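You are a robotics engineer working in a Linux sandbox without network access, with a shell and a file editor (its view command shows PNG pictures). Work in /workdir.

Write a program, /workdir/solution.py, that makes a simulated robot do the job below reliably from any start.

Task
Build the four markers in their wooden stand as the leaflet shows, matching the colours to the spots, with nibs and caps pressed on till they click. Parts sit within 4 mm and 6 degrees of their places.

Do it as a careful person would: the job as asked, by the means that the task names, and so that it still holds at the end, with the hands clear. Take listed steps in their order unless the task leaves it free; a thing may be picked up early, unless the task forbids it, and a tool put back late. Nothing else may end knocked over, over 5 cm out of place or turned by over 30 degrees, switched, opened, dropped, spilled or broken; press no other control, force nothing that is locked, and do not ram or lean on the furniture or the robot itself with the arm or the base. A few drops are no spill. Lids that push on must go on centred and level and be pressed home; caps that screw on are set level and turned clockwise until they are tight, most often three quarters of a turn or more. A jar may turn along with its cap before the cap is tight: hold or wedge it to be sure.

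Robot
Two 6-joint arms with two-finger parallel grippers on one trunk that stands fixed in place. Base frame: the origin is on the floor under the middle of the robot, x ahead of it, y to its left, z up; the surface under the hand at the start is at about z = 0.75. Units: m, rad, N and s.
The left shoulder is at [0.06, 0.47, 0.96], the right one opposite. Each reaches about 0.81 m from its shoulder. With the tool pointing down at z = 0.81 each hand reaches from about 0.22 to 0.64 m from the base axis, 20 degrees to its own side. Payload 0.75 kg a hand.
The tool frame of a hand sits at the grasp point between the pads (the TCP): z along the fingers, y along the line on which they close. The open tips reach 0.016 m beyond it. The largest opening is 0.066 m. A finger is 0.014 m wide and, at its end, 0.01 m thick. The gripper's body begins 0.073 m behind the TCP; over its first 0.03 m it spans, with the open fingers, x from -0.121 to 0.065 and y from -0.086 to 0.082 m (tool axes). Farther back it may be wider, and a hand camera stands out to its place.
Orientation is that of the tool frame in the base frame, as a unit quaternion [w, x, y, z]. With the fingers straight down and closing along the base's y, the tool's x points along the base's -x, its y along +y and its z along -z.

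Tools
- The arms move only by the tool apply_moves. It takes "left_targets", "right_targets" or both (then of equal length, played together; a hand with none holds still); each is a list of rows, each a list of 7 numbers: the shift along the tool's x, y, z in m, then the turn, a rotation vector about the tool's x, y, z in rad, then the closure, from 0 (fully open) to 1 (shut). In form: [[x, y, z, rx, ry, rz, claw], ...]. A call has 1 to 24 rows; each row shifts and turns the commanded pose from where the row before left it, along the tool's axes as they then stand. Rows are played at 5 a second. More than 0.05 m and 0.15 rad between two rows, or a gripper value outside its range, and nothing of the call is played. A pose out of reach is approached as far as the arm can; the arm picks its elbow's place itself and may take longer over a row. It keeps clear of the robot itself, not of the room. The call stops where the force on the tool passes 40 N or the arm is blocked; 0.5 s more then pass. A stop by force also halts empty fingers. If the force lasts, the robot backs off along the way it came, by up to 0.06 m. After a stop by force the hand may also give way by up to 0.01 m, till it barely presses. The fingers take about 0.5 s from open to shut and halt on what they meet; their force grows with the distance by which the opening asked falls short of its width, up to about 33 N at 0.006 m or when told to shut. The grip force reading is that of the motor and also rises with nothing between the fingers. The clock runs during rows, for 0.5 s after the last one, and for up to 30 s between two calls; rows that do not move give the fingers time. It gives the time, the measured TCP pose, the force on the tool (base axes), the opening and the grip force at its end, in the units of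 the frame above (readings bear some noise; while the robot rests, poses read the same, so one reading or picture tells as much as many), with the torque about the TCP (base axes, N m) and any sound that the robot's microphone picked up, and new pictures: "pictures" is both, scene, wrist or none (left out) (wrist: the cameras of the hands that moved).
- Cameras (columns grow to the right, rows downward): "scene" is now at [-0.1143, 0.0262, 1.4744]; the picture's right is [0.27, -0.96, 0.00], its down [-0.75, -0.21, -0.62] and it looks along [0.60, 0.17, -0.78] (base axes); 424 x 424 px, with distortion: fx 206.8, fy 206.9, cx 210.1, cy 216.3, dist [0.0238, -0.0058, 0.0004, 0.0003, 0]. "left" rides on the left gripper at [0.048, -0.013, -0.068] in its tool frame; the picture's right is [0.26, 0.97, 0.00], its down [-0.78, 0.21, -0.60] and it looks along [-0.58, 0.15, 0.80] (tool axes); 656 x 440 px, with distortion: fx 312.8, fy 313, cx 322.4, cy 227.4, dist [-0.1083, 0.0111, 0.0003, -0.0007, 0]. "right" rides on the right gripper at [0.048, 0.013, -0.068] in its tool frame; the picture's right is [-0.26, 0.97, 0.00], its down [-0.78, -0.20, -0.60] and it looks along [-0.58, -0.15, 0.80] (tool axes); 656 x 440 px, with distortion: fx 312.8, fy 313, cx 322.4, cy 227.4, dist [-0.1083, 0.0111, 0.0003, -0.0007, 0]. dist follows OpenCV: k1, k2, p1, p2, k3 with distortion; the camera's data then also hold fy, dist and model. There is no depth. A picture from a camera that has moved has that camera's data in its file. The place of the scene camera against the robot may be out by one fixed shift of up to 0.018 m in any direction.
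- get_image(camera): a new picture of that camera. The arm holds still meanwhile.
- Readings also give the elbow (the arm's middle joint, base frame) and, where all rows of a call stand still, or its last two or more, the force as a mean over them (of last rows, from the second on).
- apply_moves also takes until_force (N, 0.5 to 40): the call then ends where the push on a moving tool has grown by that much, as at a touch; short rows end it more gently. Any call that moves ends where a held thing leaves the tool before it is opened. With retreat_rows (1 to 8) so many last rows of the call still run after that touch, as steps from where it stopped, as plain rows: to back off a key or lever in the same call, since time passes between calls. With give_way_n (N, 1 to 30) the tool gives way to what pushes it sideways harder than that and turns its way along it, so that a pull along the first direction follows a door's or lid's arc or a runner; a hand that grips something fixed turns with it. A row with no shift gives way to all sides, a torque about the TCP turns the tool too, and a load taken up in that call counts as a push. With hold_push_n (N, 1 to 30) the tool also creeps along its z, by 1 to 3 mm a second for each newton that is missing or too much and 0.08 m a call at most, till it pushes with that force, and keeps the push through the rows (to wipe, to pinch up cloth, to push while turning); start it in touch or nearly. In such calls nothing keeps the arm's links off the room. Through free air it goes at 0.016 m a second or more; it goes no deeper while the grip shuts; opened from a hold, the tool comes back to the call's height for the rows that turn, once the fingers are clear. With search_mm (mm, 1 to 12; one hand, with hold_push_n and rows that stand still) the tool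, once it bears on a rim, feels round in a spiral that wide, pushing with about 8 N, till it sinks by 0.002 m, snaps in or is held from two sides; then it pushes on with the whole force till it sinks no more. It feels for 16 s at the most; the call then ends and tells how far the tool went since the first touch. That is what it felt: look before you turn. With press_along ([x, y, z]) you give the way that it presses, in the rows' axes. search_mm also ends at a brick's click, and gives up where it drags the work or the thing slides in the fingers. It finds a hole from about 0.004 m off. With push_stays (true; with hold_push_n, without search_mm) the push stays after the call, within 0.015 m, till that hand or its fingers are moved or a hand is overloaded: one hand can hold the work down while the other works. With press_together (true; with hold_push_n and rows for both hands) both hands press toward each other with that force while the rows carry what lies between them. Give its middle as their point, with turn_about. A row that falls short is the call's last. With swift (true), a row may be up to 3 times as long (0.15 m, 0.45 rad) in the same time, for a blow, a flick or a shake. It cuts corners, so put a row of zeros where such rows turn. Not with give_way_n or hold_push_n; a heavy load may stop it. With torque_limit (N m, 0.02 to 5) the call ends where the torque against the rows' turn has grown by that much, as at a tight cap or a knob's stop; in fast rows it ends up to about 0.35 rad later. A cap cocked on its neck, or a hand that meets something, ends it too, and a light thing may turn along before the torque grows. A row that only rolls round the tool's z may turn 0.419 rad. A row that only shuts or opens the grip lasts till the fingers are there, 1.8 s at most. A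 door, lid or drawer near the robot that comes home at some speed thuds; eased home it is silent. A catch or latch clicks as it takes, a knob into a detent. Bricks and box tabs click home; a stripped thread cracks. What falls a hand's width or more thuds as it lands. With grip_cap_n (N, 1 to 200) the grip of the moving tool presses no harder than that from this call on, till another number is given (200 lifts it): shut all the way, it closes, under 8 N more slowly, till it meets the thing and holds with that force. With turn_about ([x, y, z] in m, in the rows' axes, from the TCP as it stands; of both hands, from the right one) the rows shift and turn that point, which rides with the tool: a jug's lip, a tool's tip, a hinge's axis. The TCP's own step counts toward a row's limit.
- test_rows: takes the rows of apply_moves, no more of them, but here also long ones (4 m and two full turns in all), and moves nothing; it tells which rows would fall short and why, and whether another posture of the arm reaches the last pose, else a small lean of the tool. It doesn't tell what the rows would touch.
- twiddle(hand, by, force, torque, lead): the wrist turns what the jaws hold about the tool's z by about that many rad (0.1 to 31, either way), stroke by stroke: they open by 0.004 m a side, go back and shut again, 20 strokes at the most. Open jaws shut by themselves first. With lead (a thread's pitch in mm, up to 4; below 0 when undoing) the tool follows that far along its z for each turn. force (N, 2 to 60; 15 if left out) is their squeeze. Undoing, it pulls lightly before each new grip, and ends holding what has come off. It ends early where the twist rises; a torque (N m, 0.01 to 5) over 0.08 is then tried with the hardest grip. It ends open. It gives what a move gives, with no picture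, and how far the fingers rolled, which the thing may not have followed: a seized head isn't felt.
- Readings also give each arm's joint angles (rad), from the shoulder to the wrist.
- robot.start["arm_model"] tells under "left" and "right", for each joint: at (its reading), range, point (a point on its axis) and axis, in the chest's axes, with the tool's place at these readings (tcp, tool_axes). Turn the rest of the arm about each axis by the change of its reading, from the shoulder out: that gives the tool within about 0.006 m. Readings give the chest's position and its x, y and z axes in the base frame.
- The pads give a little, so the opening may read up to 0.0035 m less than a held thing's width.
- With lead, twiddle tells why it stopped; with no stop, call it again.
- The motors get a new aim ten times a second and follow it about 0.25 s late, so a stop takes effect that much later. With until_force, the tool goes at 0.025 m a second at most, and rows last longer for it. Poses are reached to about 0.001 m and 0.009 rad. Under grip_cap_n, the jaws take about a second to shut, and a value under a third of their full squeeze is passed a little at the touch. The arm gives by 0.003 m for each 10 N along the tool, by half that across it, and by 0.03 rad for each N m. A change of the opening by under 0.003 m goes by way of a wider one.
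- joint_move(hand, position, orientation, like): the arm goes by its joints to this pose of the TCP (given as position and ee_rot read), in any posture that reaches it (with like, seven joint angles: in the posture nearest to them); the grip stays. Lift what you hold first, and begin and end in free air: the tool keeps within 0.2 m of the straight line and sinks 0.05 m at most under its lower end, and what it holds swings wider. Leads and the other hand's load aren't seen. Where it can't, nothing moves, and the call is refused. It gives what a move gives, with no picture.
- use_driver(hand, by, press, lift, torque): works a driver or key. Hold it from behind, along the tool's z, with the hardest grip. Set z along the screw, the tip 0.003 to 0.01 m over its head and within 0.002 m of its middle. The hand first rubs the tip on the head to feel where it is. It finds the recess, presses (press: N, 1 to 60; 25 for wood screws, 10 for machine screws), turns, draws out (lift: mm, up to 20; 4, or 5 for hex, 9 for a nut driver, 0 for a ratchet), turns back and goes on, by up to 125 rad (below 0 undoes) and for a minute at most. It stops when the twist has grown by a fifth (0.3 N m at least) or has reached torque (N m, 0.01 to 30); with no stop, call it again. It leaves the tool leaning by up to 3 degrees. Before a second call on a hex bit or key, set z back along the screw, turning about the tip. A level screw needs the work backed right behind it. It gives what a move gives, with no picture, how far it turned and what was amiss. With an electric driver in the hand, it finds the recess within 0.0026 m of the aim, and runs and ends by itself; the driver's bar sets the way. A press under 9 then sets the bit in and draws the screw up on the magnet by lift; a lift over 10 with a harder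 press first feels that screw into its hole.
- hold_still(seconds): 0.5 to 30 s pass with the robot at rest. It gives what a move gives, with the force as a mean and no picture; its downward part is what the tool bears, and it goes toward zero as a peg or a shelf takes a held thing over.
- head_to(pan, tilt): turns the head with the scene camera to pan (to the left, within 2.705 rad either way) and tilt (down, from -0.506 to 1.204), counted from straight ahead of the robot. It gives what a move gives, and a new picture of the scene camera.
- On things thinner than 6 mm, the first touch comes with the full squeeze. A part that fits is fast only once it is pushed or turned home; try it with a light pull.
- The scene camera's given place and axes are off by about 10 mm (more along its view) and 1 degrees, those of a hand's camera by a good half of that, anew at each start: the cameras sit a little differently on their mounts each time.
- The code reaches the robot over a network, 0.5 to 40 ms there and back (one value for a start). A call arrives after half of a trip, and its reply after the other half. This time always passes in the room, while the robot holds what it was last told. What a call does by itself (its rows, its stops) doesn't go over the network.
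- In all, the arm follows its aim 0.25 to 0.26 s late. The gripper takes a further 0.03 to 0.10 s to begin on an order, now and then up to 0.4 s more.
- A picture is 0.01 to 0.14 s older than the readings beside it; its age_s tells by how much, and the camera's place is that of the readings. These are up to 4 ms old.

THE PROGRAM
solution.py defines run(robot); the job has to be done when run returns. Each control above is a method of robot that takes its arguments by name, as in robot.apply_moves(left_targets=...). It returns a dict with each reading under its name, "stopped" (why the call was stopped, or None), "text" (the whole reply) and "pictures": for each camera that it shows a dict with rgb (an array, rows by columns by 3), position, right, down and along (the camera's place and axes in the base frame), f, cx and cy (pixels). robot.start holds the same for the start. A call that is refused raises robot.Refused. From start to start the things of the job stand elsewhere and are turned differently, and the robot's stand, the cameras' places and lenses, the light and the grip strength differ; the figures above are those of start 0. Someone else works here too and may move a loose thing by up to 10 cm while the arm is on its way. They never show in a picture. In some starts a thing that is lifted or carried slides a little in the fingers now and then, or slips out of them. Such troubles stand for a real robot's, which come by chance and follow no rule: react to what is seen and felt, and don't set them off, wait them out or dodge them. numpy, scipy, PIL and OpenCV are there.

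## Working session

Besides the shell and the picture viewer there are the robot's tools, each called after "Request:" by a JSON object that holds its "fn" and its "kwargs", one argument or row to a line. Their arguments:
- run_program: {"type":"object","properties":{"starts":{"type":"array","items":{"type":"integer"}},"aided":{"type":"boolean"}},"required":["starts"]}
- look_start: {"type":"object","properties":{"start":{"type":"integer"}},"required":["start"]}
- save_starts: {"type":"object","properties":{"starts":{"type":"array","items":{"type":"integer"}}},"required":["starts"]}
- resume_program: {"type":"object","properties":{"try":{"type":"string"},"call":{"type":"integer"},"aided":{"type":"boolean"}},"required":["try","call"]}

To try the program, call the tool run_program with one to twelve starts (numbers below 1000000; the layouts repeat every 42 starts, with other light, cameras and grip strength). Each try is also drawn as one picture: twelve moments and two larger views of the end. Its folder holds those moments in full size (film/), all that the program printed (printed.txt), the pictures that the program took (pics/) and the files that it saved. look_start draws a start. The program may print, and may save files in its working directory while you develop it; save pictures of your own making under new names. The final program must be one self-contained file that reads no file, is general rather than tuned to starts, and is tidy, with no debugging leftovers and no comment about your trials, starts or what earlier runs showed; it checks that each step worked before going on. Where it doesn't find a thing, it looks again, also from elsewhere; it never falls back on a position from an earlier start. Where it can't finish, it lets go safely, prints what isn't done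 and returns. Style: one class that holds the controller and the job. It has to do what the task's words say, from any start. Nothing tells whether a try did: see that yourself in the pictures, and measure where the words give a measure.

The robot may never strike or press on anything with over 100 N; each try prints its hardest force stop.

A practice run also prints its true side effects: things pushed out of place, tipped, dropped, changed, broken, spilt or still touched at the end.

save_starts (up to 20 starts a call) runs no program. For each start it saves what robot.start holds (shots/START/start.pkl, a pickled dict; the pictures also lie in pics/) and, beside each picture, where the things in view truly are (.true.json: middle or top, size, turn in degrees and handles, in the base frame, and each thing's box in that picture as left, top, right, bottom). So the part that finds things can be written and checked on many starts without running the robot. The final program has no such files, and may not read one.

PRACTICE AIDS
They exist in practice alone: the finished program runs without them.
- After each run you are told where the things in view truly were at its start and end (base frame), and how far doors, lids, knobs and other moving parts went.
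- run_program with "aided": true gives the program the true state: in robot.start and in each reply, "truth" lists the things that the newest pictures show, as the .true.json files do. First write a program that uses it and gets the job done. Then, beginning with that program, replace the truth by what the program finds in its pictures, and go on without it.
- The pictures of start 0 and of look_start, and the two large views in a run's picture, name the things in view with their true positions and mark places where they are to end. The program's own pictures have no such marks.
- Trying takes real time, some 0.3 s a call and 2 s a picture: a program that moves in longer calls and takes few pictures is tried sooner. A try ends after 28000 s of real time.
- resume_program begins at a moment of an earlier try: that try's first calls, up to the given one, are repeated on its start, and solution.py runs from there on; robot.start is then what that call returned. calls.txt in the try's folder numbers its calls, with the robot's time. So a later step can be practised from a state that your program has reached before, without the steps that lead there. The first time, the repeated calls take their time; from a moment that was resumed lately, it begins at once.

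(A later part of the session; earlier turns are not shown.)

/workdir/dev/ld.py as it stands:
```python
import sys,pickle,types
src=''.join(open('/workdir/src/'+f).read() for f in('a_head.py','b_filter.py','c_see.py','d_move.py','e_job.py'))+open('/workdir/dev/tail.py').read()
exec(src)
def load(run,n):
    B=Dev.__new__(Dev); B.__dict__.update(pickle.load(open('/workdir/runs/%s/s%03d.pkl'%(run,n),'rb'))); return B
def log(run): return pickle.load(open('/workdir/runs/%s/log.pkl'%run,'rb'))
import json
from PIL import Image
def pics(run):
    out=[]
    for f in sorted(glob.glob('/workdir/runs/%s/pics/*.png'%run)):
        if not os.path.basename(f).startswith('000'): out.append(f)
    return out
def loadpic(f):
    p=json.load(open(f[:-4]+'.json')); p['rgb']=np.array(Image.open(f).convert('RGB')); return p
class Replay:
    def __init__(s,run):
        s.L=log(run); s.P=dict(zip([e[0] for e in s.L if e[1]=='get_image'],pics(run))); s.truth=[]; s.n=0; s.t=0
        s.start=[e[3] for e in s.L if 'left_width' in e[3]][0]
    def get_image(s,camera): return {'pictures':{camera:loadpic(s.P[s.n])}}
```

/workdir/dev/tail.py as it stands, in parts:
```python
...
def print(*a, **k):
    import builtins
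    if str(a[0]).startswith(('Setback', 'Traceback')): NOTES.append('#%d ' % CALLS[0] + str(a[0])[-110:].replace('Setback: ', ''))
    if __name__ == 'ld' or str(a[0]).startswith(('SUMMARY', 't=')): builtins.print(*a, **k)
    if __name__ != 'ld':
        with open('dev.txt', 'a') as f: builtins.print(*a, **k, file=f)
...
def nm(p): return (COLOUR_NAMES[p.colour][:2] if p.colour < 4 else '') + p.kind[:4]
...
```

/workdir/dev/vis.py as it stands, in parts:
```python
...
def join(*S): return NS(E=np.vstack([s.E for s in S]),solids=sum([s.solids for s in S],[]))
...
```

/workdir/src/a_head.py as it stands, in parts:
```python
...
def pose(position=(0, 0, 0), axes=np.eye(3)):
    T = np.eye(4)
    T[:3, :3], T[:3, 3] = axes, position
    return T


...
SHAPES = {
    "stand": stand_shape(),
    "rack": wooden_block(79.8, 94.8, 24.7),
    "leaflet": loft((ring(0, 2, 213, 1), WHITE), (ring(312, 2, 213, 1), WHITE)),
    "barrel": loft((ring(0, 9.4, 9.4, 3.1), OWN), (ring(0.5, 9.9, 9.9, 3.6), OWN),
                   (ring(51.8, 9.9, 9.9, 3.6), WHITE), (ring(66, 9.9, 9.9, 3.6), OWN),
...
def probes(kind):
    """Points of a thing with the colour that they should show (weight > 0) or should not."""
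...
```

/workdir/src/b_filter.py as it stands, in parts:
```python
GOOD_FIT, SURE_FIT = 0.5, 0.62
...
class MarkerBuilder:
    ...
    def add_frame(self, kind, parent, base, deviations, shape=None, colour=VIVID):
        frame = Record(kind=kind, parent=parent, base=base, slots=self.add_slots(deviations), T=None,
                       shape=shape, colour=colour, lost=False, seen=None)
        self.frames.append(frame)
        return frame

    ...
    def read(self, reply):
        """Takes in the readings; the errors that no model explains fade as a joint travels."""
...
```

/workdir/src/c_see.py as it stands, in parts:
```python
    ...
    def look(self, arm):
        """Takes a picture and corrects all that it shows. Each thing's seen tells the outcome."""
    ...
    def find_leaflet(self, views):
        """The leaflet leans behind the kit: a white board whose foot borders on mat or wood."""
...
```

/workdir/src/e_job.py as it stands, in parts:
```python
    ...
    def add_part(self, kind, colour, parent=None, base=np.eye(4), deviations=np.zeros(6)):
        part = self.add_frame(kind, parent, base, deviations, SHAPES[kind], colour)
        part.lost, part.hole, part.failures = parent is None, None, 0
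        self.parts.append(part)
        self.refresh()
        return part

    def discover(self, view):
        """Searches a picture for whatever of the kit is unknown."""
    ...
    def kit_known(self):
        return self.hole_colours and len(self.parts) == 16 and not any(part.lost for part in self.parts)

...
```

```bash
cd /workdir; cat runs/019_start0/dev.txt | cut -c1-170 | head -230
```

```text
 #7 look r jump[0.0 0.0 0.0] miss []  
 #13 look l jump[3.1 7.4 3.7] miss ['nib']  
 #16 look l jump[-2.6 -2.9 1.1] miss []  stan e[-1.1 1.4 -0.0] z0 t0
 #21 look r jump[-0.1 0.6 1.0] miss []  stan e[-0.7 1.8 -0.0] z0 t0
 #27 look l jump[-0.9 0.8 -0.8] miss []  stan e[-1.6 2.0 -0.0] z0 t0
 #30 look l jump[0.3 -0.3 0.6] miss []  stan e[-1.5 2.0 -0.0] z0 t0
 #34 look r jump[-1.5 0.1 -1.0] miss []  stan e[-0.1 2.1 -0.1] z0 t0
 #38 look r jump[2.0 1.1 0.9] miss []  stan e[0.5 2.6 -0.2] z0 t0
 #42 look r jump[0.2 -0.1 0.7] miss []  stan e[0.3 2.3 -0.2] z0 t0
 #48 look l jump[0.7 0.3 -0.8] miss []  stan e[0.4 1.9 -0.1] z0 t0
 #53 look l jump[-0.3 -0.6 0.0] miss []  stan e[0.2 2.1 -0.1] z0 t0
 #57 look l jump[-0.2 0.3 0.7] miss []  stan e[-0.1 2.4 -0.1] z0 t0
SURVEYED t=79
MOVE #57 pubarr left tilt 60 h 64 drop 0 hole 1 merit 1.05 t=79
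 #61 look l jump[-0.2 -0.6 0.5] miss [] pubarr e[-2.1 2.2 -0.8] z-19 t90 sh0.81 stan e[-0.7 2.6 -0.1] z0 t0
 #63 look l jump[-0.0 -0.0 0.1] miss [] pubarr e[-2.1 2.2 -0.9] z-19 t90 sh0.81 stan e[-0.8 2.7 -0.1] z0 t0
 #67 look l jump[-0.2 -0.1 -0.3] miss [] pubarr e[-1.9 3.3 -1.0] z26 t90 sh0.83 stan e[-0.9 2.7 -0.1] z0 t0
 #75 look l jump[0.1 -0.3 -1.0] miss [] pubarr e[-0.8 2.1 0.1] z57 t1 sh0.66 stan e[-0.6 2.7 -0.1] z0 t0
 #76 look r jump[0.1 0.8 0.3] miss [] pubarr e[-1.0 2.3 0.8] z56 t1 sh0.75 stan e[-0.6 2.7 -0.1] z0 t0
 #78 look l jump[0.1 -0.2 -0.2] miss [] pubarr e[-0.3 2.9 0.5] z48 t0 sh0.67 stan e[-0.5 2.8 -0.1] z0 t0
 #79 look r jump[-0.3 -0.3 -0.6] miss [] pubarr e[-0.4 2.0 0.3] z48 t0 sh0.7 stan e[-0.5 2.8 -0.1] z0 t0
 #81 look r jump[0.8 -0.3 0.6] miss [] pubarr e[-1.2 2.7 -0.2] z38 t1 sh0.71 stan e[-0.5 2.7 -0.1] z0 t0
 #84 look r jump[-0.1 0.1 -0.0] miss [] pubarr e[-0.6 2.4 0.5] z38 t0 sh0.74 stan e[-0.5 2.7 -0.1] z0 t0
  LOWER #84 est miss [0.6 -1.0]
 #91 look r jump[0.1 0.1 0.6] miss [] pubarr e[-1.5 1.5 0.1] z8 t0 sh0.7 stan e[-0.8 2.5 -0.1] z0 t0
MOVE #91 blbarr left tilt 60 h 52 drop 0 hole 3 merit 0.99 t=129
 #99 look l jump[-0.2 -0.3 0.4] miss [] blbarr e[-1.0 3.2 -0.6] z-19 t90 sh0.78 stan e[-0.8 2.6 -0.1] z0 t0
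 #101 look l jump[0.1 0.1 0.1] miss [] blbarr e[-0.9 3.2 -0.5] z-19 t90 sh0.77 stan e[-0.7 2.5 -0.1] z0 t0
 #105 look l jump[0.1 -0.2 0.2] miss [] blbarr e[-1.5 2.8 0.2] z26 t90 sh0.77 stan e[-0.7 2.6 -0.1] z0 t0
 #112 look l jump[-0.3 0.2 -1.3] miss [] blbarr e[-0.4 2.7 1.2] z115 t1 sh0.66 stan e[-0.5 2.7 -0.1] z0 t0
 #113 look r jump[-0.0 0.4 1.3] miss [] blbarr e[-0.8 2.8 0.0] z116 t1 sh0.78 stan e[-0.6 2.6 -0.1] z0 t0
 #115 look l jump[0.8 -0.9 1.0] miss [] blbarr e[-1.4 2.2 0.0] z50 t0 sh0.66 stan e[-0.5 2.7 -0.1] z0 t0
 #116 look r jump[-0.1 -0.1 -0.2] miss [] blbarr e[-0.5 2.3 0.9] z49 t0 sh0.84 stan e[-0.5 2.6 -0.1] z0 t0
 #118 look r jump[-0.2 -0.1 -0.3] miss [] blbarr e[-1.5 1.8 0.3] z38 t0 sh0.81 stan e[-0.5 2.5 -0.1] z0 t0
 #121 look r jump[0.0 0.2 1.1] miss [] blbarr e[-0.5 2.1 1.0] z39 t0 sh0.84 stan e[-0.5 2.5 -0.1] z0 t0
 #124 look r jump[-0.2 -0.3 -0.6] miss [] blbarr e[-0.3 1.9 0.4] z40 t0 sh0.82 stan e[-0.5 2.4 -0.1] z0 t0
  LOWER #124 est miss [0.4 0.5]
 #131 look r jump[0.5 -0.1 0.9] miss [] blbarr e[-1.7 2.1 0.1] z8 t0 sh0.77 stan e[-1.7 2.1 -0.1] z0 t0
MOVE #131 orbarr left tilt 60 h 52 drop 16 hole 0 merit 0.75 t=189
 #140 look l jump[0.3 -0.1 0.8] miss [] orbarr e[-1.5 2.3 -0.3] z-19 t90 sh0.81 stan e[-1.8 2.1 -0.1] z0 t0
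 #142 look l jump[0.0 0.2 0.1] miss [] orbarr e[-1.5 2.3 -0.2] z-19 t90 sh0.78 stan e[-1.8 2.1 -0.1] z0 t0
 #146 look l jump[-0.2 -0.1 -0.2] miss [] orbarr e[-1.4 2.5 0.6] z27 t90 sh0.77 stan e[-1.9 2.0 -0.1] z0 t0
Setback: it found no way there; nothing moved
REGROUP #148
MOVE #150 orbarr left tilt 60 h 53 drop 16 hole 0 merit 1.25 t=223
 #157 look l jump[-0.9 -0.3 -0.8] miss [] orbarr e[-1.3 2.8 0.2] z116 t1 sh0.69 stan e[-1.9 2.0 -0.1] z0 t0
 #158 look r jump[-1.4 0.5 -1.2] miss [] orbarr e[-1.2 2.5 0.8] z115 t1 sh0.76 stan e[-1.9 2.1 -0.1] z0 t0
 #160 look l jump[0.2 0.4 -0.2] miss [] orbarr e[-0.9 2.9 0.3] z49 t0 sh0.6 stan e[-1.8 2.4 -0.1] z0 t0
 #161 look r jump[0.5 0.1 0.7] miss [] orbarr e[-1.0 3.0 0.2] z49 t0 sh0.81 stan e[-1.8 2.4 -0.1] z0 t0
 #163 look r jump[-0.2 -0.0 -0.4] miss [] orbarr e[-0.8 2.7 0.2] z39 t1 sh0.77 stan e[-1.7 2.4 -0.1] z0 t0
  LOWER #163 est miss [-0.8 0.5]
 #169 look r jump[0.0 0.2 -0.1] miss [] orbarr e[-1.5 2.4 0.0] z8 t0 sh0.83 stan e[-1.6 2.4 -0.1] z0 t0
MOVE #169 grbarr left tilt 60 h 75 drop 0 hole 2 merit 1.09 t=248
 #178 look l jump[0.3 -0.2 0.4] miss [] grbarr e[-1.4 3.0 -0.2] z-19 t90 sh0.78 stan e[-1.6 2.3 -0.1] z0 t0
 #180 look l jump[-0.0 -0.1 -0.1] miss [] grbarr e[-1.4 3.1 -0.2] z-19 t90 sh0.75 stan e[-1.6 2.3 -0.1] z0 t0
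 #184 look l jump[0.1 -0.1 0.0] miss [] grbarr e[-1.2 2.5 0.1] z28 t91 sh0.76 stan e[-1.6 2.3 -0.1] z0 t0
 #193 look l jump[-0.2 0.1 -0.4] miss [] grbarr e[-0.6 2.2 0.7] z116 t1 sh0.6 stan e[-1.6 2.3 -0.1] z0 t0
 #194 look r jump[-0.5 0.3 -0.4] miss [] grbarr e[-1.0 2.5 0.2] z116 t1 sh0.59 stan e[-1.6 2.4 -0.1] z0 t0
 #196 look l jump[-0.0 -0.5 -0.1] miss ['orbarr', 'pubarr'] grbarr e[-1.6 2.5 -0.2] z49 t0 sh0.6 stan e[-1.5 2.6 -0.1] z0 t0
 #197 look r jump[-0.0 0.0 -0.2] miss [] grbarr e[-0.8 2.6 0.7] z48 t0 sh0.58 stan e[-1.5 2.5 -0.1] z0 t0
 #199 look r jump[0.0 0.0 0.3] miss [] grbarr e[-1.3 2.9 -0.3] z41 t0 sh0.64 stan e[-1.5 2.5 -0.1] z0 t0
  LOWER #199 est miss [-0.2 -0.1]
 #206 look r jump[-0.1 -0.1 -0.4] miss [] grbarr e[-0.9 2.1 0.2] z8 t0 sh0.68 stan e[-1.4 2.4 -0.1] z0 t0
MOVE #206 grcart left tilt 25 h 87 drop 18 hole 2 merit 1.75 t=302
 #214 look l jump[0.0 -0.2 -0.5] miss [] grcart e[-0.8 3.0 0.1] z5 t0 sh0.83 stan e[-1.6 2.7 -0.1] z0 t0
 #216 look l jump[0.0 0.3 0.1] miss [] grcart e[-0.8 3.1 0.1] z5 t0 sh0.84 stan e[-1.8 2.9 -0.1] z0 t0
 #220 look l jump[-0.4 -0.5 -0.3] miss [] grcart e[-0.2 3.1 0.5] z34 t0 sh0.64 stan e[-1.8 2.9 -0.1] z0 t0
 #227 look l jump[0.6 0.5 0.4] miss [] grcart e[-0.5 2.1 0.4] z118 t2 sh0.51 stan e[-1.8 2.9 -0.1] z0 t0
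 #228 look r jump[1.4 -0.0 1.5] miss [] grcart e[-1.1 2.3 0.5] z118 t2 sh0.86 stan e[-1.8 2.8 -0.1] z0 t0
 #230 look l jump[-0.7 -0.2 -0.5] miss [] grcart e[-2.0 3.1 1.4] z106 t1 sh0.53 stan e[-1.7 2.9 -0.1] z0 t0
 #231 look r jump[-0.4 -0.4 -0.9] miss [] grcart e[-0.9 3.0 1.1] z106 t1 sh0.87 stan e[-1.8 2.9 -0.1] z0 t0
 #233 look r jump[-0.1 0.0 -0.3] miss [] grcart e[-1.5 2.4 0.5] z101 t1 sh0.89 stan e[-1.8 2.8 -0.1] z0 t0
  LOWER #233 est miss [-0.4 -1.1]
 #243 look r jump[0.1 0.2 0.5] miss [] grcart e[-2.1 1.8 0.1] z16 t0 shNone stan e[-1.6 2.7 -0.1] z0 t0
MOVE #243 orcart left tilt 45 h 87 drop 18 hole 0 merit 1.49 t=356
 #248 look l jump[-0.3 -0.2 -0.5] miss ['nib'] orcart e[-0.8 3.0 0.2] z5 t0 sh0.88 stan e[-1.6 2.6 -0.1] z0 t0
 #250 look l jump[-0.1 -0.2 0.1] miss [] orcart e[-0.8 3.1 0.2] z5 t0 sh0.82 stan e[-1.6 2.7 -0.1] z0 t0
 #254 look l jump[0.4 0.0 0.6] miss [] orcart e[-0.9 2.7 -0.1] z35 t0 sh0.8 stan e[-1.6 2.7 -0.1] z0 t0
 #259 look l jump[-0.0 0.0 0.0] miss [] orcart e[-0.9 2.4 0.5] z133 t1 sh0.77 stan e[-1.6 2.7 -0.1] z0 t0
 #260 look r jump[0.1 -0.4 -0.7] miss [] orcart e[-0.7 2.4 0.5] z133 t1 sh0.89 stan e[-1.6 2.7 -0.1] z0 t0
 #262 look l jump[0.0 0.0 -0.0] miss [] orcart e[-1.7 2.2 -0.7] z111 t1 sh0.74 stan e[-1.6 2.7 -0.1] z0 t0
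 #263 look r jump[-0.1 -0.0 -0.3] miss [] orcart e[-1.0 2.2 0.8] z110 t1 sh0.9 stan e[-1.7 2.7 -0.1] z0 t0
 #265 look r jump[0.2 0.0 0.4] miss [] orcart e[-1.1 2.9 0.1] z100 t0 sh0.89 stan e[-1.7 2.7 -0.1] z0 t0
  LOWER #265 est miss [-1.1 -0.2]
 #275 look r jump[0.0 -0.1 -0.3] miss [] orcart e[-1.1 2.8 -0.0] z16 t0 sh0.74 stan e[-2.4 3.2 -0.1] z0 t0
MOVE #275 pucart right tilt 55 h 87 drop 18 hole 1 merit 1.28 t=397
 #280 look r jump[-0.6 1.0 -0.9] miss [] pucart e[-0.2 3.2 0.3] z5 t0 sh0.84 stan e[-1.9 3.3 -0.1] z0 t0
 #282 look r jump[-0.3 0.0 -0.3] miss [] pucart e[-0.1 3.2 0.3] z5 t0 sh0.84 stan e[-1.8 3.4 -0.1] z0 t0
 #286 look r jump[0.3 -0.1 0.0] miss [] pucart e[-0.5 3.4 0.3] z35 t0 sh0.78 stan e[-1.8 3.3 -0.1] z0 t0
 #294 look r jump[-0.0 -0.0 0.0] miss [] pucart e[-2.8 2.5 0.7] z128 t1 sh0.71 stan e[-1.8 3.3 -0.1] z0 t0
 #295 look l jump[-0.2 -0.1 0.1] miss [] pucart e[-2.4 3.6 1.2] z128 t1 sh0.86 stan e[-1.8 2.9 -0.1] z0 t0
 #297 look r jump[-0.1 0.1 0.1] miss [] pucart e[-2.9 3.0 1.4] z109 t0 sh0.7 stan e[-1.8 2.9 -0.1] z0 t0
 #298 look l jump[-0.3 0.4 -0.5] miss [] pucart e[-2.7 3.5 0.8] z110 t0 sh0.83 stan e[-1.8 2.9 -0.1] z0 t0
 #300 look l jump[0.3 0.4 0.2] miss [] pucart e[-2.1 3.0 0.5] z99 t0 sh0.82 stan e[-1.8 3.0 -0.1] z0 t0
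  LOWER #300 est miss [-0.2 -0.7]
Setback: the purple cartridge did not go in
REGROUP #304
MOVE #307 pucart right tilt 56 h 86 drop 18 hole 1 merit 1.37 t=447
 #314 look r jump[-0.1 0.0 0.1] miss [] pucart e[-2.9 3.5 0.8] z135 t1 sh0.72 stan e[-1.8 2.9 -0.1] z0 t0
 #315 look l jump[0.2 0.6 0.2] miss [] pucart e[-2.6 3.8 1.2] z135 t1 sh0.86 stan e[-1.8 2.9 -0.1] z0 t0
 #317 look r jump[-0.0 0.1 0.1] miss [] pucart e[-1.8 2.2 -0.6] z107 t0 sh0.72 stan e[-1.8 2.8 -0.1] z0 t0
 #318 look l jump[0.1 -0.3 0.2] miss [] pucart e[-1.6 3.1 1.0] z106 t0 sh0.82 stan e[-1.8 2.8 -0.1] z0 t0
 #320 look l jump[-0.1 0.5 -0.5] miss [] pucart e[-3.2 3.7 1.0] z99 t0 sh0.82 stan e[-1.8 2.8 -0.1] z0 t0
  LOWER #320 est miss [-1.1 0.4]
 #330 look l jump[-0.0 -0.5 0.6] miss [] pucart e[-0.1 3.0 -0.0] z16 t0 sh0.72 stan e[-1.6 2.9 -0.1] z0 t0
MOVE #330 blcart right tilt 55 h 87 drop 18 hole 3 merit 1.27 t=476
 #339 look r jump[0.0 0.7 -0.3] miss [] blcart e[-0.7 2.9 0.3] z5 t0 sh0.86 stan e[-1.6 2.9 -0.1] z0 t0
 #341 look r jump[0.4 -0.2 1.2] miss [] blcart e[-0.7 2.9 0.3] z5 t0 sh0.84 stan e[-1.7 2.8 -0.1] z0 t0
 #345 look r jump[-0.3 0.2 -0.5] miss [] blcart e[-1.9 2.9 -0.4] z37 t0 sh0.76 stan e[-1.7 2.8 -0.1] z0 t0
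 #353 look r jump[-0.0 -0.0 0.0] miss [] blcart e[-5.0 1.3 -0.5] z130 t0 sh0.75 stan e[-1.7 2.8 -0.1] z0 t0
 #354 look l jump[-0.2 0.0 -0.6] miss [] blcart e[-3.9 2.7 1.5] z130 t0 sh0.89 stan e[-1.8 2.7 -0.1] z0 t0
 #356 look r jump[0.1 -0.1 -0.1] miss [] blcart e[-3.0 1.9 -0.1] z103 t0 sh0.74 stan e[-1.8 2.7 -0.1] z0 t0
 #357 look l jump[-0.1 -0.0 -0.2] miss [] blcart e[-2.5 2.5 0.2] z103 t0 sh0.84 stan e[-1.8 2.6 -0.1] z0 t0
 #359 look l jump[0.1 -0.0 0.2] miss [] blcart e[-3.3 2.9 -0.2] z96 t0 sh0.8 stan e[-1.8 2.7 -0.1] z0 t0
 #362 look l jump[-0.1 0.0 -0.2] miss [] blcart e[-2.0 3.0 1.0] z104 t1 sh0.84 stan e[-1.9 2.7 -0.1] z0 t0
 #365 look l jump[0.1 -0.2 0.2] miss [] blcart e[-2.5 2.7 0.7] z102 t1 sh0.84 stan e[-1.9 2.7 -0.1] z0 t0
  LOWER #365 est miss [1.6 0.4]
 #375 look l jump[0.1 -0.1 0.3] miss [] blcart e[-1.9 2.1 0.2] z16 t0 sh0.71 stan e[-1.9 3.3 -0.1] z0 t0
MOVE #375 nib right tilt 45 h 26 drop 0 hole 1 merit 0.67 t=540
 #384 look r jump[-0.1 -0.1 -0.7] miss [] nib e[-0.7 2.7 0.6] z20 t0 sh0.75 stan e[-1.9 3.4 -0.1] z0 t0
 #386 look r jump[-0.6 0.8 -0.2] miss [] nib e[-0.7 2.7 0.6] z20 t0 sh0.67 stan e[-1.9 3.3 -0.1] z0 t0
 #390 look r jump[-0.2 0.1 -0.1] miss [] nib e[-0.9 3.1 0.3] z45 t0 sh0.62 stan e[-2.0 3.4 -0.1] z0 t0
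 #398 look r jump[0.3 -0.1 0.3] miss [] nib e[-2.3 2.7 0.6] z129 t1 sh0.66 stan e[-2.0 3.2 -0.1] z0 t0
 #399 look l jump[-0.4 0.0 -0.4] miss [] nib e[-1.9 2.7 0.4] z129 t1 sh0.68 stan e[-2.0 3.0 -0.1] z0 t0
 #401 look r jump[-0.1 -0.0 -0.3] miss [] nib e[-2.2 2.5 0.5] z122 t1 sh0.66 stan e[-2.0 2.9 -0.1] z0 t0
 #402 look l jump[0.4 0.4 -0.1] miss [] nib e[-2.0 2.6 0.4] z122 t1 sh0.71 stan e[-2.0 2.8 -0.1] z0 t0
 #404 look l jump[0.1 -0.1 0.6] miss ['orbarr'] nib e[-2.0 2.4 0.6] z114 t0 sh0.57 stan e[-2.0 2.8 -0.1] z0 t0
  LOWER #404 est miss [-0.6 1.4]
   #407 None ['heard: snap']
 #411 look l jump[-0.3 0.3 -0.6] miss ['orbarr'] nib e[-1.3 3.1 0.1] z88 t0 sh0.77 stan e[-1.6 3.1 -0.1] z0 t0
MOVE #411 nib right tilt 55 h 26 drop 0 hole 0 merit 0.63 t=594
 #419 look r jump[-0.7 0.5 -0.5] miss ['grbarr'] nib e[-1.0 2.6 0.6] z20 t0 sh0.72 stan e[-1.8 3.1 -0.1] z0 t0
 #421 look r jump[-0.5 -0.2 -1.1] miss [] nib e[-1.0 2.6 0.6] z20 t0 sh0.66 stan e[-1.8 3.2 -0.1] z0 t0
 #425 look r jump[0.7 -0.2 0.1] miss [] nib e[-0.8 2.6 0.9] z45 t0 sh0.65 stan e[-1.8 3.2 -0.1] z0 t0
 #432 look r jump[-0.0 -0.0 -0.0] miss [] nib e[-2.3 2.9 0.8] z164 t0 sh0.65 stan e[-1.8 3.2 -0.1] z0 t0
 #433 look l jump[-0.2 0.1 0.4] miss [] nib e[-2.4 3.1 0.6] z164 t0 sh0.65 stan e[-1.8 3.0 -0.1] z0 t0
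 #435 look r jump[0.6 -0.3 -0.3] miss [] nib e[-1.3 2.6 0.3] z121 t0 sh0.65 stan e[-1.8 3.0 -0.1] z0 t0
 #436 look l jump[0.3 0.5 -0.4] miss [] nib e[-1.2 2.7 0.2] z121 t0 sh0.59 stan e[-1.8 2.9 -0.1] z0 t0
 #438 look l jump[-0.0 -0.0 -0.1] miss [] nib e[-1.2 1.9 -0.3] z114 t1 sh0.61 stan e[-1.8 2.9 -0.1] z0 t0
  LOWER #438 est miss [1.4 -0.3]
   #443 None ['heard: snap']
 #447 look l jump[-0.2 0.1 -0.1] miss ['orbarr'] nib e[-1.3 2.8 0.3] z88 t0 sh0.77 stan e[-1.7 3.3 -0.1] z0 t0
MOVE #447 nib right tilt 45 h 26 drop 0 hole 3 merit 0.55 t=648
 #455 look r jump[0.0 -0.1 -0.4] miss [] nib e[-1.2 2.6 0.5] z20 t0 sh0.78 stan e[-1.8 3.3 -0.1] z0 t0
 #457 look r jump[-0.8 0.3 -0.7] miss [] nib e[-1.1 2.6 0.5] z20 t0 sh0.71 stan e[-1.8 3.3 -0.1] z0 t0
 #461 look r jump[-0.2 0.3 -0.2] miss [] nib e[-0.6 1.4 0.6] z43 t3 sh0.68 stan e[-1.7 3.3 -0.1] z0 t0
 #470 look r jump[0.1 0.2 1.0] miss [] nib e[-3.6 1.2 0.5] z166 t1 sh0.65 stan e[-1.7 3.2 -0.1] z0 t0
 #471 look l jump[0.1 0.2 0.2] miss [] nib e[-2.9 1.6 0.7] z166 t1 sh0.64 stan e[-1.8 3.0 -0.1] z0 t0
 #473 look r jump[0.7 -0.1 -0.4] miss [] nib e[-1.6 1.6 0.0] z122 t1 sh0.66 stan e[-1.8 2.9 -0.1] z0 t0
 #474 look l jump[-0.4 -0.5 0.1] miss [] nib e[-1.4 1.7 0.1] z122 t1 sh0.6 stan e[-1.8 2.7 -0.1] z0 t0
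 #476 look l jump[0.0 0.3 -0.1] miss [] nib e[-2.2 2.0 0.7] z119 t0 sh0.7 stan e[-1.8 2.7 -0.1] z0 t0
 #479 look l jump[0.0 -0.2 0.2] miss [] nib e[-1.0 1.6 0.5] z115 t0 sh0.59 stan e[-1.8 2.6 -0.1] z0 t0
 #482 look l jump[-0.1 0.1 -0.1] miss [] nib e[-1.8 2.2 1.3] z115 t0 sh0.69 stan e[-1.8 2.6 -0.1] z0 t0
  LOWER #482 est miss [2.0 -0.6]
   #492 None ['heard: snap']
 #496 look l jump[0.1 0.0 0.0] miss [] nib e[-1.6 1.9 0.1] z88 t0 sh0.75 stan e[-1.8 2.6 -0.1] z0 t0
MOVE #496 nib right tilt 55 h 26 drop 0 hole 2 merit 0.59 t=726
 #505 look r jump[-0.8 0.5 -0.1] miss [] nib e[-1.3 2.2 0.5] z20 t0 sh0.78 stan e[-1.8 2.7 -0.1] z0 t0
 #507 look r jump[0.4 0.4 0.2] miss [] nib e[-1.4 2.2 0.5] z20 t0 sh0.75 stan e[-1.8 2.7 -0.1] z0 t0
 #511 look r jump[0.5 -0.6 -0.7] miss ['grbarr'] nib e[-1.3 1.7 0.6] z45 t0 sh0.7 stan e[-1.7 2.7 -0.1] z0 t0
 #519 look r jump[0.9 -0.6 0.2] miss [] nib e[-2.2 1.7 -0.4] z164 t1 sh0.7 stan e[-1.7 2.7 -0.1] z0 t0
 #520 look l jump[0.2 0.1 -0.1] miss ['orbarr'] nib e[-1.9 1.8 0.6] z163 t1 sh0.59 stan e[-1.7 2.6 -0.1] z0 t0
 #522 look r jump[-0.2 0.5 0.6] miss [] nib e[-1.4 1.6 -0.1] z122 t1 sh0.7 stan e[-1.8 2.5 -0.1] z0 t0
 #523 look l jump[-0.1 -0.0 0.0] miss [] nib e[-0.4 1.6 1.9] z120 t1 sh0.55 stan e[-1.8 2.5 -0.1] z0 t0
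 #525 look l jump[-0.0 -0.1 -0.0] miss [] nib e[-1.3 1.5 0.7] z110 t2 sh0.62 stan e[-1.8 2.5 -0.1] z0 t0
  LOWER #525 est miss [-0.7 -0.8]
   #530 None ['heard: snap']
 #534 look l jump[-0.2 0.4 -0.7] miss ['orbarr', 'grbarr'] nib e[-1.2 2.6 0.2] z88 t0 sh0.67 stan e[-1.8 2.4 -0.1] z0 t0
MOVE #534 blcap left tilt 25 h 28 drop 0 hole 3 merit 1.96 t=782
 #542 look l jump[0.1 0.6 -0.8] miss [] blcap ? sh0.82 stan e[-1.9 2.6 -0.1] z0 t0
 #544 look l jump[0.5 0.1 -0.2] miss [] blcap ? sh0.83 stan e[-1.9 2.6 -0.1] z0 t0
 #548 look l jump[-0.2 -0.1 -0.2] miss [] blcap ? sh0.64 stan e[-1.9 2.6 -0.1] z0 t0
 #554 look l jump[-0.2 -0.1 -0.4] miss [] blcap ? sh0.64 stan e[-1.9 2.6 -0.1] z0 t0
 #555 look r jump[1.3 -0.4 0.3] miss [] blcap ? sh0.84 stan e[-2.1 2.8 -0.1] z0 t0
 #557 look l jump[-0.1 -0.0 -0.0] miss [] blcap ? sh0.66 stan e[-2.1 2.7 -0.1] z0 t0
 #558 look r jump[-0.0 -0.1 -0.0] miss [] blcap ? sh0.87 stan e[-2.2 2.8 -0.1] z0 t0
 #560 look r jump[0.0 -0.0 0.7] miss [] blcap ? sh0.87 stan e[-2.2 2.9 -0.1] z0 t0
  LOWER #560 est miss [0.4 -0.2]
   #564 None ['heard: snap']
 #568 look r jump[0.1 0.1 0.2] miss [] blcap ? sh0.85 stan e[-2.1 2.8 -0.1] z0 t0
MOVE #568 grcap left tilt 25 h 28 drop 0 hole 2 merit 1.93 t=827
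 #574 look l jump[0.6 0.3 0.1] miss [] grcap e[-1.4 2.0 0.6] z20 t0 sh0.85 stan e[-2.1 2.8 -0.1] z0 t0
 #576 look l jump[-0.6 0.0 -0.9] miss [] grcap e[-1.4 2.1 0.6] z20 t0 sh0.83 stan e[-2.1 2.9 -0.0] z0 t0
 #580 look l jump[0.3 0.1 0.1] miss [] grcap e[-2.0 2.5 0.8] z46 t1 sh0.71 stan e[-2.1 2.9 -0.0] z0 t0
 #586 look l jump[-0.4 0.6 -0.5] miss [] grcap e[-2.7 3.1 0.3] z174 t1 sh0.63 stan e[-2.4 2.4 -0.0] z0 t0
 #587 look r jump[-0.2 -0.4 0.1] miss [] grcap e[-2.5 2.0 0.1] z174 t1 sh0.61 stan e[-2.4 2.5 -0.0] z0 t0
 #589 look l jump[-0.2 -0.7 0.5] miss [] grcap e[-2.8 2.6 0.6] z156 t0 sh0.63 stan e[-2.4 2.4 -0.0] z0 t0
 #590 look r jump[-0.1 0.0 -0.0] miss [] grcap e[-1.7 2.4 0.3] z156 t0 sh0.56 stan e[-2.4 2.4 -0.0] z0 t0
 #592 look r jump[0.0 -0.3 -0.1] miss [] grcap e[-2.5 1.4 0.6] z145 t1 sh0.59 stan e[-2.4 2.4 -0.0] z0 t0
 #595 look r jump[-0.1 -0.2 -0.5] miss [] grcap e[-2.8 2.5 0.5] z145 t0 sh0.62 stan e[-2.4 2.5 -0.0] z0 t0
  LOWER #595 est miss [1.0 -0.4]
   #599 None ['heard: snap']
 #603 look r jump[0.4 -0.1 0.7] miss [] grcap e[-2.3 2.0 -0.2] z114 t0 sh0.84 stan e[-3.0 2.6 -0.0] z0 t0
MOVE #603 pucap left tilt 35 h 28 drop 0 hole 1 merit 1.74 t=874
 #609 look l jump[0.5 0.5 -0.5] miss [] pucap e[-1.3 2.1 0.7] z20 t0 sh0.81 stan e[-3.0 2.6 -0.0] z0 t0
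 #611 look l jump[0.1 -0.4 0.5] miss [] pucap e[-1.3 2.1 0.7] z20 t0 sh0.77 stan e[-3.0 2.6 -0.0] z0 t0
 #615 look l jump[0.1 0.4 -0.9] miss [] pucap e[-1.4 1.9 0.2] z49 t1 sh0.57 stan e[-3.0 2.6 -0.0] z0 t0
 #621 look l jump[-0.1 -0.4 0.3] miss [] pucap e[-1.8 3.2 -0.3] z175 t1 sh0.55 stan e[-2.6 2.7 -0.0] z0 t0
 #622 look r jump[-0.2 -0.3 -0.5] miss [] pucap e[-1.8 2.3 -0.2] z175 t1 sh0.8 stan e[-2.5 2.7 -0.0] z0 t0
 #624 look l jump[-0.2 -0.0 -0.1] miss ['orbarr'] pucap e[-2.1 3.1 -0.0] z155 t1 sh0.54 stan e[-2.4 2.7 -0.0] z0 t0
 #625 look r jump[0.8 -0.5 0.4] miss [] pucap e[-2.2 3.1 -0.1] z155 t1 sh0.86 stan e[-2.4 2.7 -0.0] z0 t0
 #627 look r jump[-0.4 -0.4 -0.8] miss [] pucap e[-2.7 2.6 0.4] z145 t1 sh0.81 stan e[-2.4 2.7 -0.0] z0 t0
  LOWER #627 est miss [0.4 -0.3]
   #631 None ['heard: snap']
 #635 look r jump[-0.0 -0.0 -0.3] miss [] pucap e[-1.4 2.5 -0.1] z114 t0 sh0.82 stan e[-1.9 2.4 -0.0] z0 t0
MOVE #635 orcap right tilt 55 h 28 drop 0 hole 0 merit 1.19 t=918
 #640 look r jump[-0.8 2.5 0.0] miss [] orcap e[-0.9 2.0 1.0] z20 t0 sh0.87 stan e[-1.9 2.4 -0.0] z0 t0
 #642 look r jump[-0.2 0.5 -0.2] miss [] orcap e[-0.9 2.0 1.0] z20 t0 sh0.81 stan e[-1.9 2.3 -0.0] z0 t0
 #646 look r jump[-0.4 0.1 -0.8] miss [] orcap e[-1.1 1.5 1.2] z44 t1 sh0.82 stan e[-1.9 2.4 -0.0] z0 t0
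 #653 look r jump[-0.0 0.0 -0.0] miss [] orcap e[-3.6 4.0 2.3] z173 t0 sh0.78 stan e[-1.9 2.4 -0.0] z0 t0
 #654 look l jump[0.1 0.3 -0.2] miss ['orbarr', 'pubarr'] orcap e[-3.8 3.8 1.4] z173 t0 sh0.79 stan e[-1.9 2.3 -0.0] z0 t0
 #656 look r jump[1.7 -1.1 0.4] miss [] orcap e[-1.8 2.3 0.4] z154 t1 sh0.78 stan e[-2.0 2.3 -0.0] z0 t0
 #657 look l jump[0.1 -0.2 0.2] miss ['orbarr', 'pubarr'] orcap e[-1.7 2.4 0.3] z154 t1 sh0.73 stan e[-2.0 2.3 -0.0] z0 t0
 #659 look l jump[-0.2 0.1 -0.3] miss ['orbarr'] orcap e[-1.5 2.3 0.5] z146 t0 sh0.68 stan e[-2.0 2.3 -0.0] z0 t0
  LOWER #659 est miss [0.2 0.4]
   #664 None ['heard: snap']
 #668 look l jump[-0.1 0.3 -0.6] miss ['orbarr'] orcap e[-1.7 1.8 -0.1] z114 t0 sh0.76 stan e[-2.0 2.1 -0.0] z0 t0
SUMMARY ['#148 it found no way there; nothing moved', '#304 the purple cartridge did not go in']
t=968 calls=672 cpu=195
```

```bash
cd /workdir; python mont.py /tmp/m.png 2 1 0 runs/019_start1/pics/007_right.png runs/019_start1/pics/014_left.png runs/019_start1/pics/018_left.png runs/019_start1/pics/024_right.png; cat mont.py; cat dev/hs.py
```

```text
import sys
from PIL import Image, ImageDraw
# usage: mont.py out cols scale rot files...
out,cols,sc,rot=sys.argv[1],int(sys.argv[2]),float(sys.argv[3]),int(sys.argv[4])
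ims=[]
for f in sys.argv[5:]:
    im=Image.open(f).convert('RGB')
    if rot: im=im.rotate(rot,expand=True)
    im=im.resize((int(im.width*sc),int(im.height*sc)),Image.LANCZOS)
    ImageDraw.Draw(im).text((3,3),f.split('/')[-1],fill=(255,0,0))
    ims.append(im)
w=max(i.width for i in ims);h=max(i.height for i in ims)
W=Image.new('RGB',(w*cols,h*((len(ims)+cols-1)//cols)))
for i,im in enumerate(ims): W.paste(im,((i%cols)*w,(i//cols)*h))
W.save(out)
import cv2,sys,numpy as np
from PIL import Image
im=np.array(Image.open(sys.argv[1]).convert('RGB')).astype(np.float32)/255; im=cv2.GaussianBlur(im,(0,0),.6); h=cv2.cvtColor(im,cv2.COLOR_RGB2HSV)
for a in sys.argv[2:]:
    x0,y0,x1,y1=map(int,a.split(',')); n=max(abs(x1-x0),abs(y1-y0))//3+1
    print(' '.join('%d/%.2f/%.2f'%tuple(h[int(y),int(x)]) for x,y in np.linspace([x0,y0],[x1,y1],n)))
```

View /tmp/m.png

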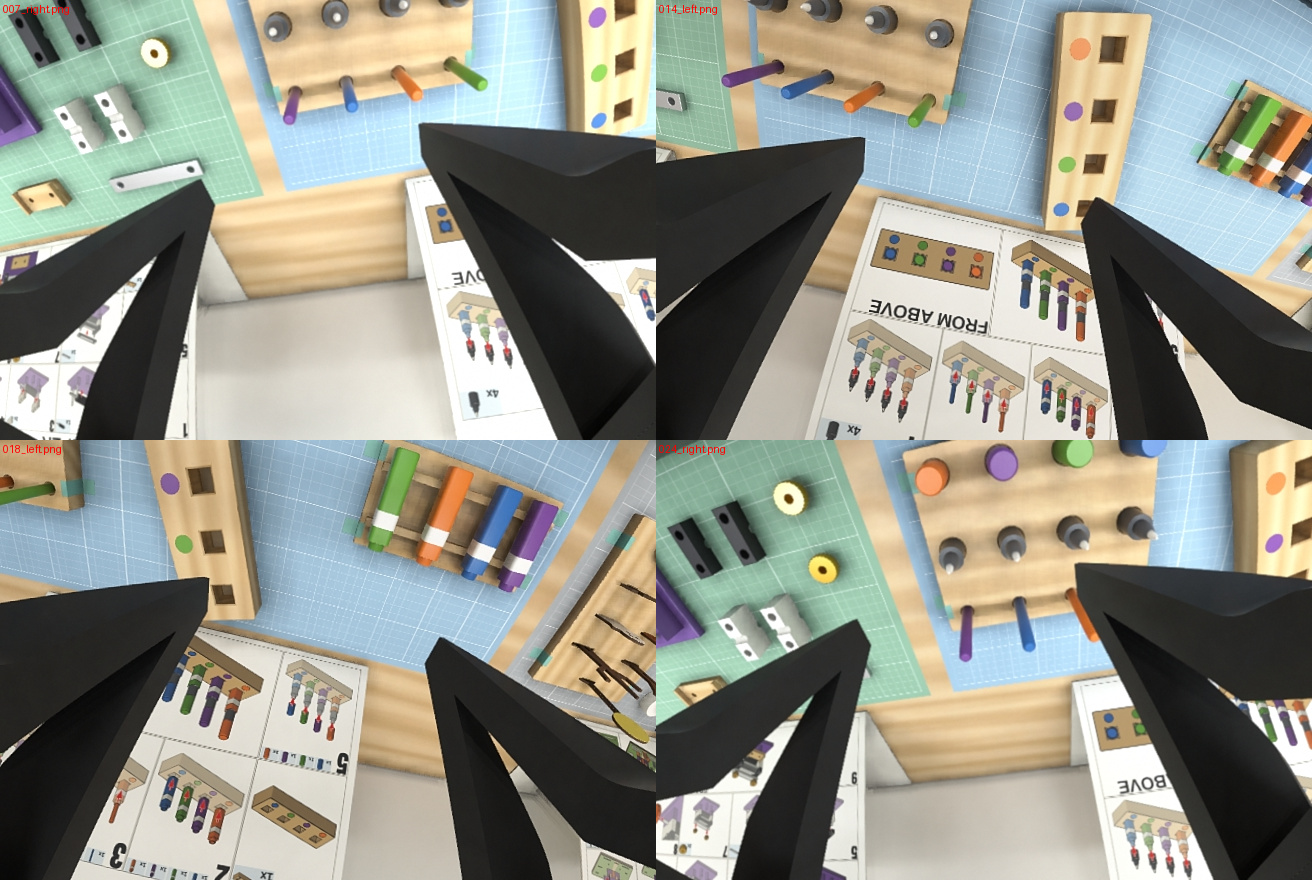

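```bash
cd /workdir/dev; cat > q1.py <<'E'
from ld import *
import pickle
L=pickle.load(open('/workdir/lay.pkl','rb'))
print(type(L[0]), list(L[0])[:3] if not isinstance(L[0],dict) else list(L[0].keys()))
E
python q1.py; cat ../lay2.py | head -40
```

```text
<class 'list'> [{'name': 'marker stand', 'centre': [0.46, 0.142, 0.768], 'size': [0.22, 0.075, 0.036], 'yaw': 144.0, 'tilt': 0, 'foot_top_z': [0.75, 0.786], 'box': [196, 187, 246, 227]}, {'name': 'orange marker barrel', 'centre': [0.462, 0.368, 0.775], 'size': [0.02, 0.02, 0.088], 'yaw': -89.0, 'tilt': 90, 'foot_top_z': [0.765, 0.785], 'box': [167, 187, 178, 203]}, {'name': 'orange ink cartridge', 'centre': [0.52, -0.055, 0.802], 'size': [0.01, 0.01, 0.094], 'yaw': -90.0, 'tilt': 0, 'foot_top_z': [0.755, 0.849], 'box': [269, 191, 275, 205]}]
import json,pickle,numpy as np
from scipy.spatial.transform import Rotation as Rot
np.set_printoptions(precision=3,suppress=True,linewidth=200)
def q2R(q): return Rot.from_quat([q[1],q[2],q[3],q[0]]).as_matrix()
LAY={}
for s in range(42):
    d=pickle.load(open(f'shots/{s}/start.pkl','rb'))
    T=json.load(open(f'shots/{s}/pics/000_scene.true.json'))['things']
    st=[t for t in T if 'stand' in t['name']][0]
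    LAY[s]=T
    a=np.radians(st['yaw']); u=np.array([np.cos(a),np.sin(a)])
    holes=[np.array(st['centre'][:2])+k*u for k in(-.075,-.025,.025,.075)]
    L=np.array([.06,.47]);R=np.array([.06,-.47])
    parts=[np.array(t['centre'][:2]) for t in T if 'cart' in t['name'] or 'cap' in t['name']]
    bar=[np.array(t['centre'][:2]) for t in T if 'barrel' in t['name']]
    f=lambda P,S:'%.2f-%.2f'%(min(np.linalg.norm(p-S) for p in P),max(np.linalg.norm(p-S) for p in P))
    p=d['pictures']['left'];Rt=q2R(d['left_ee_rot'])
    print(s,len(T),'hL',f(holes,L),'hR',f(holes,R),'pL',f(parts,L),'pR',f(parts,R),'bL',f(bar,L),'|',Rt.T@(p['position']-d['left_position']),Rt.T@p['along'],p['f'],p['dist'][:2],p['rgb'].shape[:2],d['pictures']['scene']['f'],d['pictures']['scene']['rgb'].shape[0],d['pictures']['scene']['position'].round(2))
pickle.dump(LAY,open('lay.pkl','wb'))
```

```bash
cd /workdir/dev; cat > rs.py <<'E'
# replays the survey pictures of runs
from ld import *
V='-v' in sys.argv
class M(MarkerBuilder):
    def match(s,view,thing,least=GOOD_FIT):
        r=super().match(view,thing,least)
        if V and s.finding and least<2: print('     match',nm(thing),'least %.2f'%least,r and round(r,2))
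        return r
    finding=False
    def find(s,view,thing):
        s.finding=True; r=super().find(view,thing); s.finding=False; return r
    def colour_at(s,view,points,colours):
        f=super().colour_at(view,points,colours)
        if V and s.finding and f.ndim==2 and len(f):
            kind={28:'rack'}.get(f.shape[1],'?')
            for k in ('stand','rack','barrel'):
                m=probes(k)
                if len(m)==f.shape[1]:
                    sc=np.nansum((2*f-1)*m[:,4],1)/abs(m[:,4]).sum(); b=sc.argmax()
                    print('   ',k,len(f),'best score %.2f shown %.2f'%(sc[b],np.isfinite(f[b]).mean()), f[b] if k!='barrel' else '')
        return f
for run in [a for a in sys.argv[1:] if a!='-v']:
    R=Replay(run); B=M(R); B.stand,B.rack=(B.add_frame(k,None,pose(),np.zeros(6),SHAPES[k]) for k in("stand","rack")); B.stand.lost=B.rack.lost=True
    for c in range(4): B.add_part('barrel',c)
    views=[]; out=[]
    for n,name,k,m in R.L:
        R.n=n
        if name!='get_image': B.read(m); continue
        if V: print('view',n)
        arm=B.arms[k['camera']=='right']; v=B.look(arm); views.append(v)
        for f in arm.fingers: f.seen=f.seen or (B.match(v,f) or 0)>=GOOD_FIT
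        B.discover(v)
        if len(views)>=2 and not(B.leaflet or B.stand.lost or B.rack.lost): B.find_leaflet(views)
        out.append(''.join(nm(p)[0] for p in [B.stand,B.rack]+B.parts[:4] if p.lost)+('' if B.hole_colours else 'H')+('' if len(B.parts)>4 else 'R'))
        if B.kit_known() or len(views)>8: break
    print(run,out)
E
python rs.py -v 019_start1
```

```text
view 6
    stand 66 best score 0.38 shown 0.85 [1.0 1.0 1.0 0.0 0.0 1.0 1.0 0.0 1.0 1.0 1.0 1.0 1.0 0.0 0.0 nan 0.0 0.0 nan 0.0 0.0 0.0 0.0 nan 0.0 0.0 nan]
    rack 48 best score 0.22 shown 0.29 [nan nan nan 1.0 nan nan 1.0 nan nan nan nan nan 1.0 1.0 nan 1.0 1.0 nan nan nan nan]
view 12
    stand 192 best score 0.77 shown 0.81 [1.0 1.0 1.0 1.0 1.0 1.0 1.0 1.0 1.0 1.0 1.0 1.0 1.0 1.0 1.0 1.0 1.0 1.0 nan nan nan nan 0.0 0.0 1.0 1.0 nan]
     match stan least 0.66 0.62
    rack 176 best score 0.52 shown 0.62 [1.0 1.0 nan 1.0 1.0 nan 1.0 1.0 nan 0.4 nan nan 1.0 1.0 1.0 1.0 1.0 1.0 nan nan nan]
view 15
    stand 181 best score 0.60 shown 0.96 [1.0 1.0 1.0 1.0 0.0 0.0 0.0 1.0 1.0 1.0 1.0 1.0 1.0 1.0 1.0 0.0 0.0 0.0 1.0 0.0 0.0 nan 0.0 1.0 0.0 0.0 0.3]
     match stan least 0.65 0.39
    rack 163 best score 0.20 shown 0.62 [1.0 0.0 1.0 1.0 0.0 1.0 nan nan 0.0 nan nan nan 1.0 1.0 nan 1.0 1.0 nan 1.0 1.0 nan]
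view 20
    stand 102 best score 0.38 shown 0.85 [1.0 0.5 1.0 1.0 nan 0.0 0.0 1.0 1.0 1.0 1.0 1.0 1.0 1.0 1.0 1.0 0.0 0.0 0.0 nan 0.0 0.0 nan 1.0 nan 1.0 1.0]
    rack 84 best score 0.75 shown 0.81 [1.0 1.0 1.0 1.0 1.0 1.0 0.5 1.0 1.0 nan 1.0 nan 1.0 nan nan 1.0 1.0 1.0 1.0 1.0 1.0]
view 26
    stand 192 best score 0.87 shown 0.96 [1.0 1.0 1.0 1.0 1.0 1.0 1.0 1.0 1.0 1.0 1.0 1.0 nan 1.0 1.0 1.0 1.0 1.0 1.0 0.0 0.0 0.0 0.0 0.0 1.0 1.0 0.0]
     match stan least 0.57 0.85
    rack 204 best score 0.61 shown 0.76 [nan 1.0 0.4 1.0 1.0 nan 0.5 1.0 nan 1.0 1.0 1.0 nan nan 1.0 1.0 1.0 1.0 1.0 1.0 1.0]
view 29
    rack 204 best score 0.14 shown 0.57 [nan nan nan 0.0 nan nan 1.0 1.0 nan 1.0 0.6 0.0 0.5 1.0 1.0 nan 1.0 1.0 nan nan 0.0]
view 34
    rack 6 best score 0.03 shown 0.24 [nan nan nan nan nan nan nan nan nan 1.0 nan nan nan nan 0.1 1.0 0.0 0.0 nan nan nan]
view 40
    rack 54 best score 0.20 shown 0.86 [nan nan nan 0.9 1.0 0.0 1.0 1.0 0.0 0.0 0.6 1.0 1.0 1.0 1.0 1.0 1.0 1.0 0.0 0.0 0.0]
view 43
    rack 41 best score 0.16 shown 0.19 [nan nan nan nan nan nan 1.0 nan nan 1.0 nan nan nan 1.0 0.5 nan nan nan nan nan nan]
019_start1 ['sropgbHR', 'sropgbHR', 'sropgbHR', 'sropgbHR', 'ropgbR', 'ropgbR', 'ropgbR', 'ropgbR', 'ropgbR']
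```

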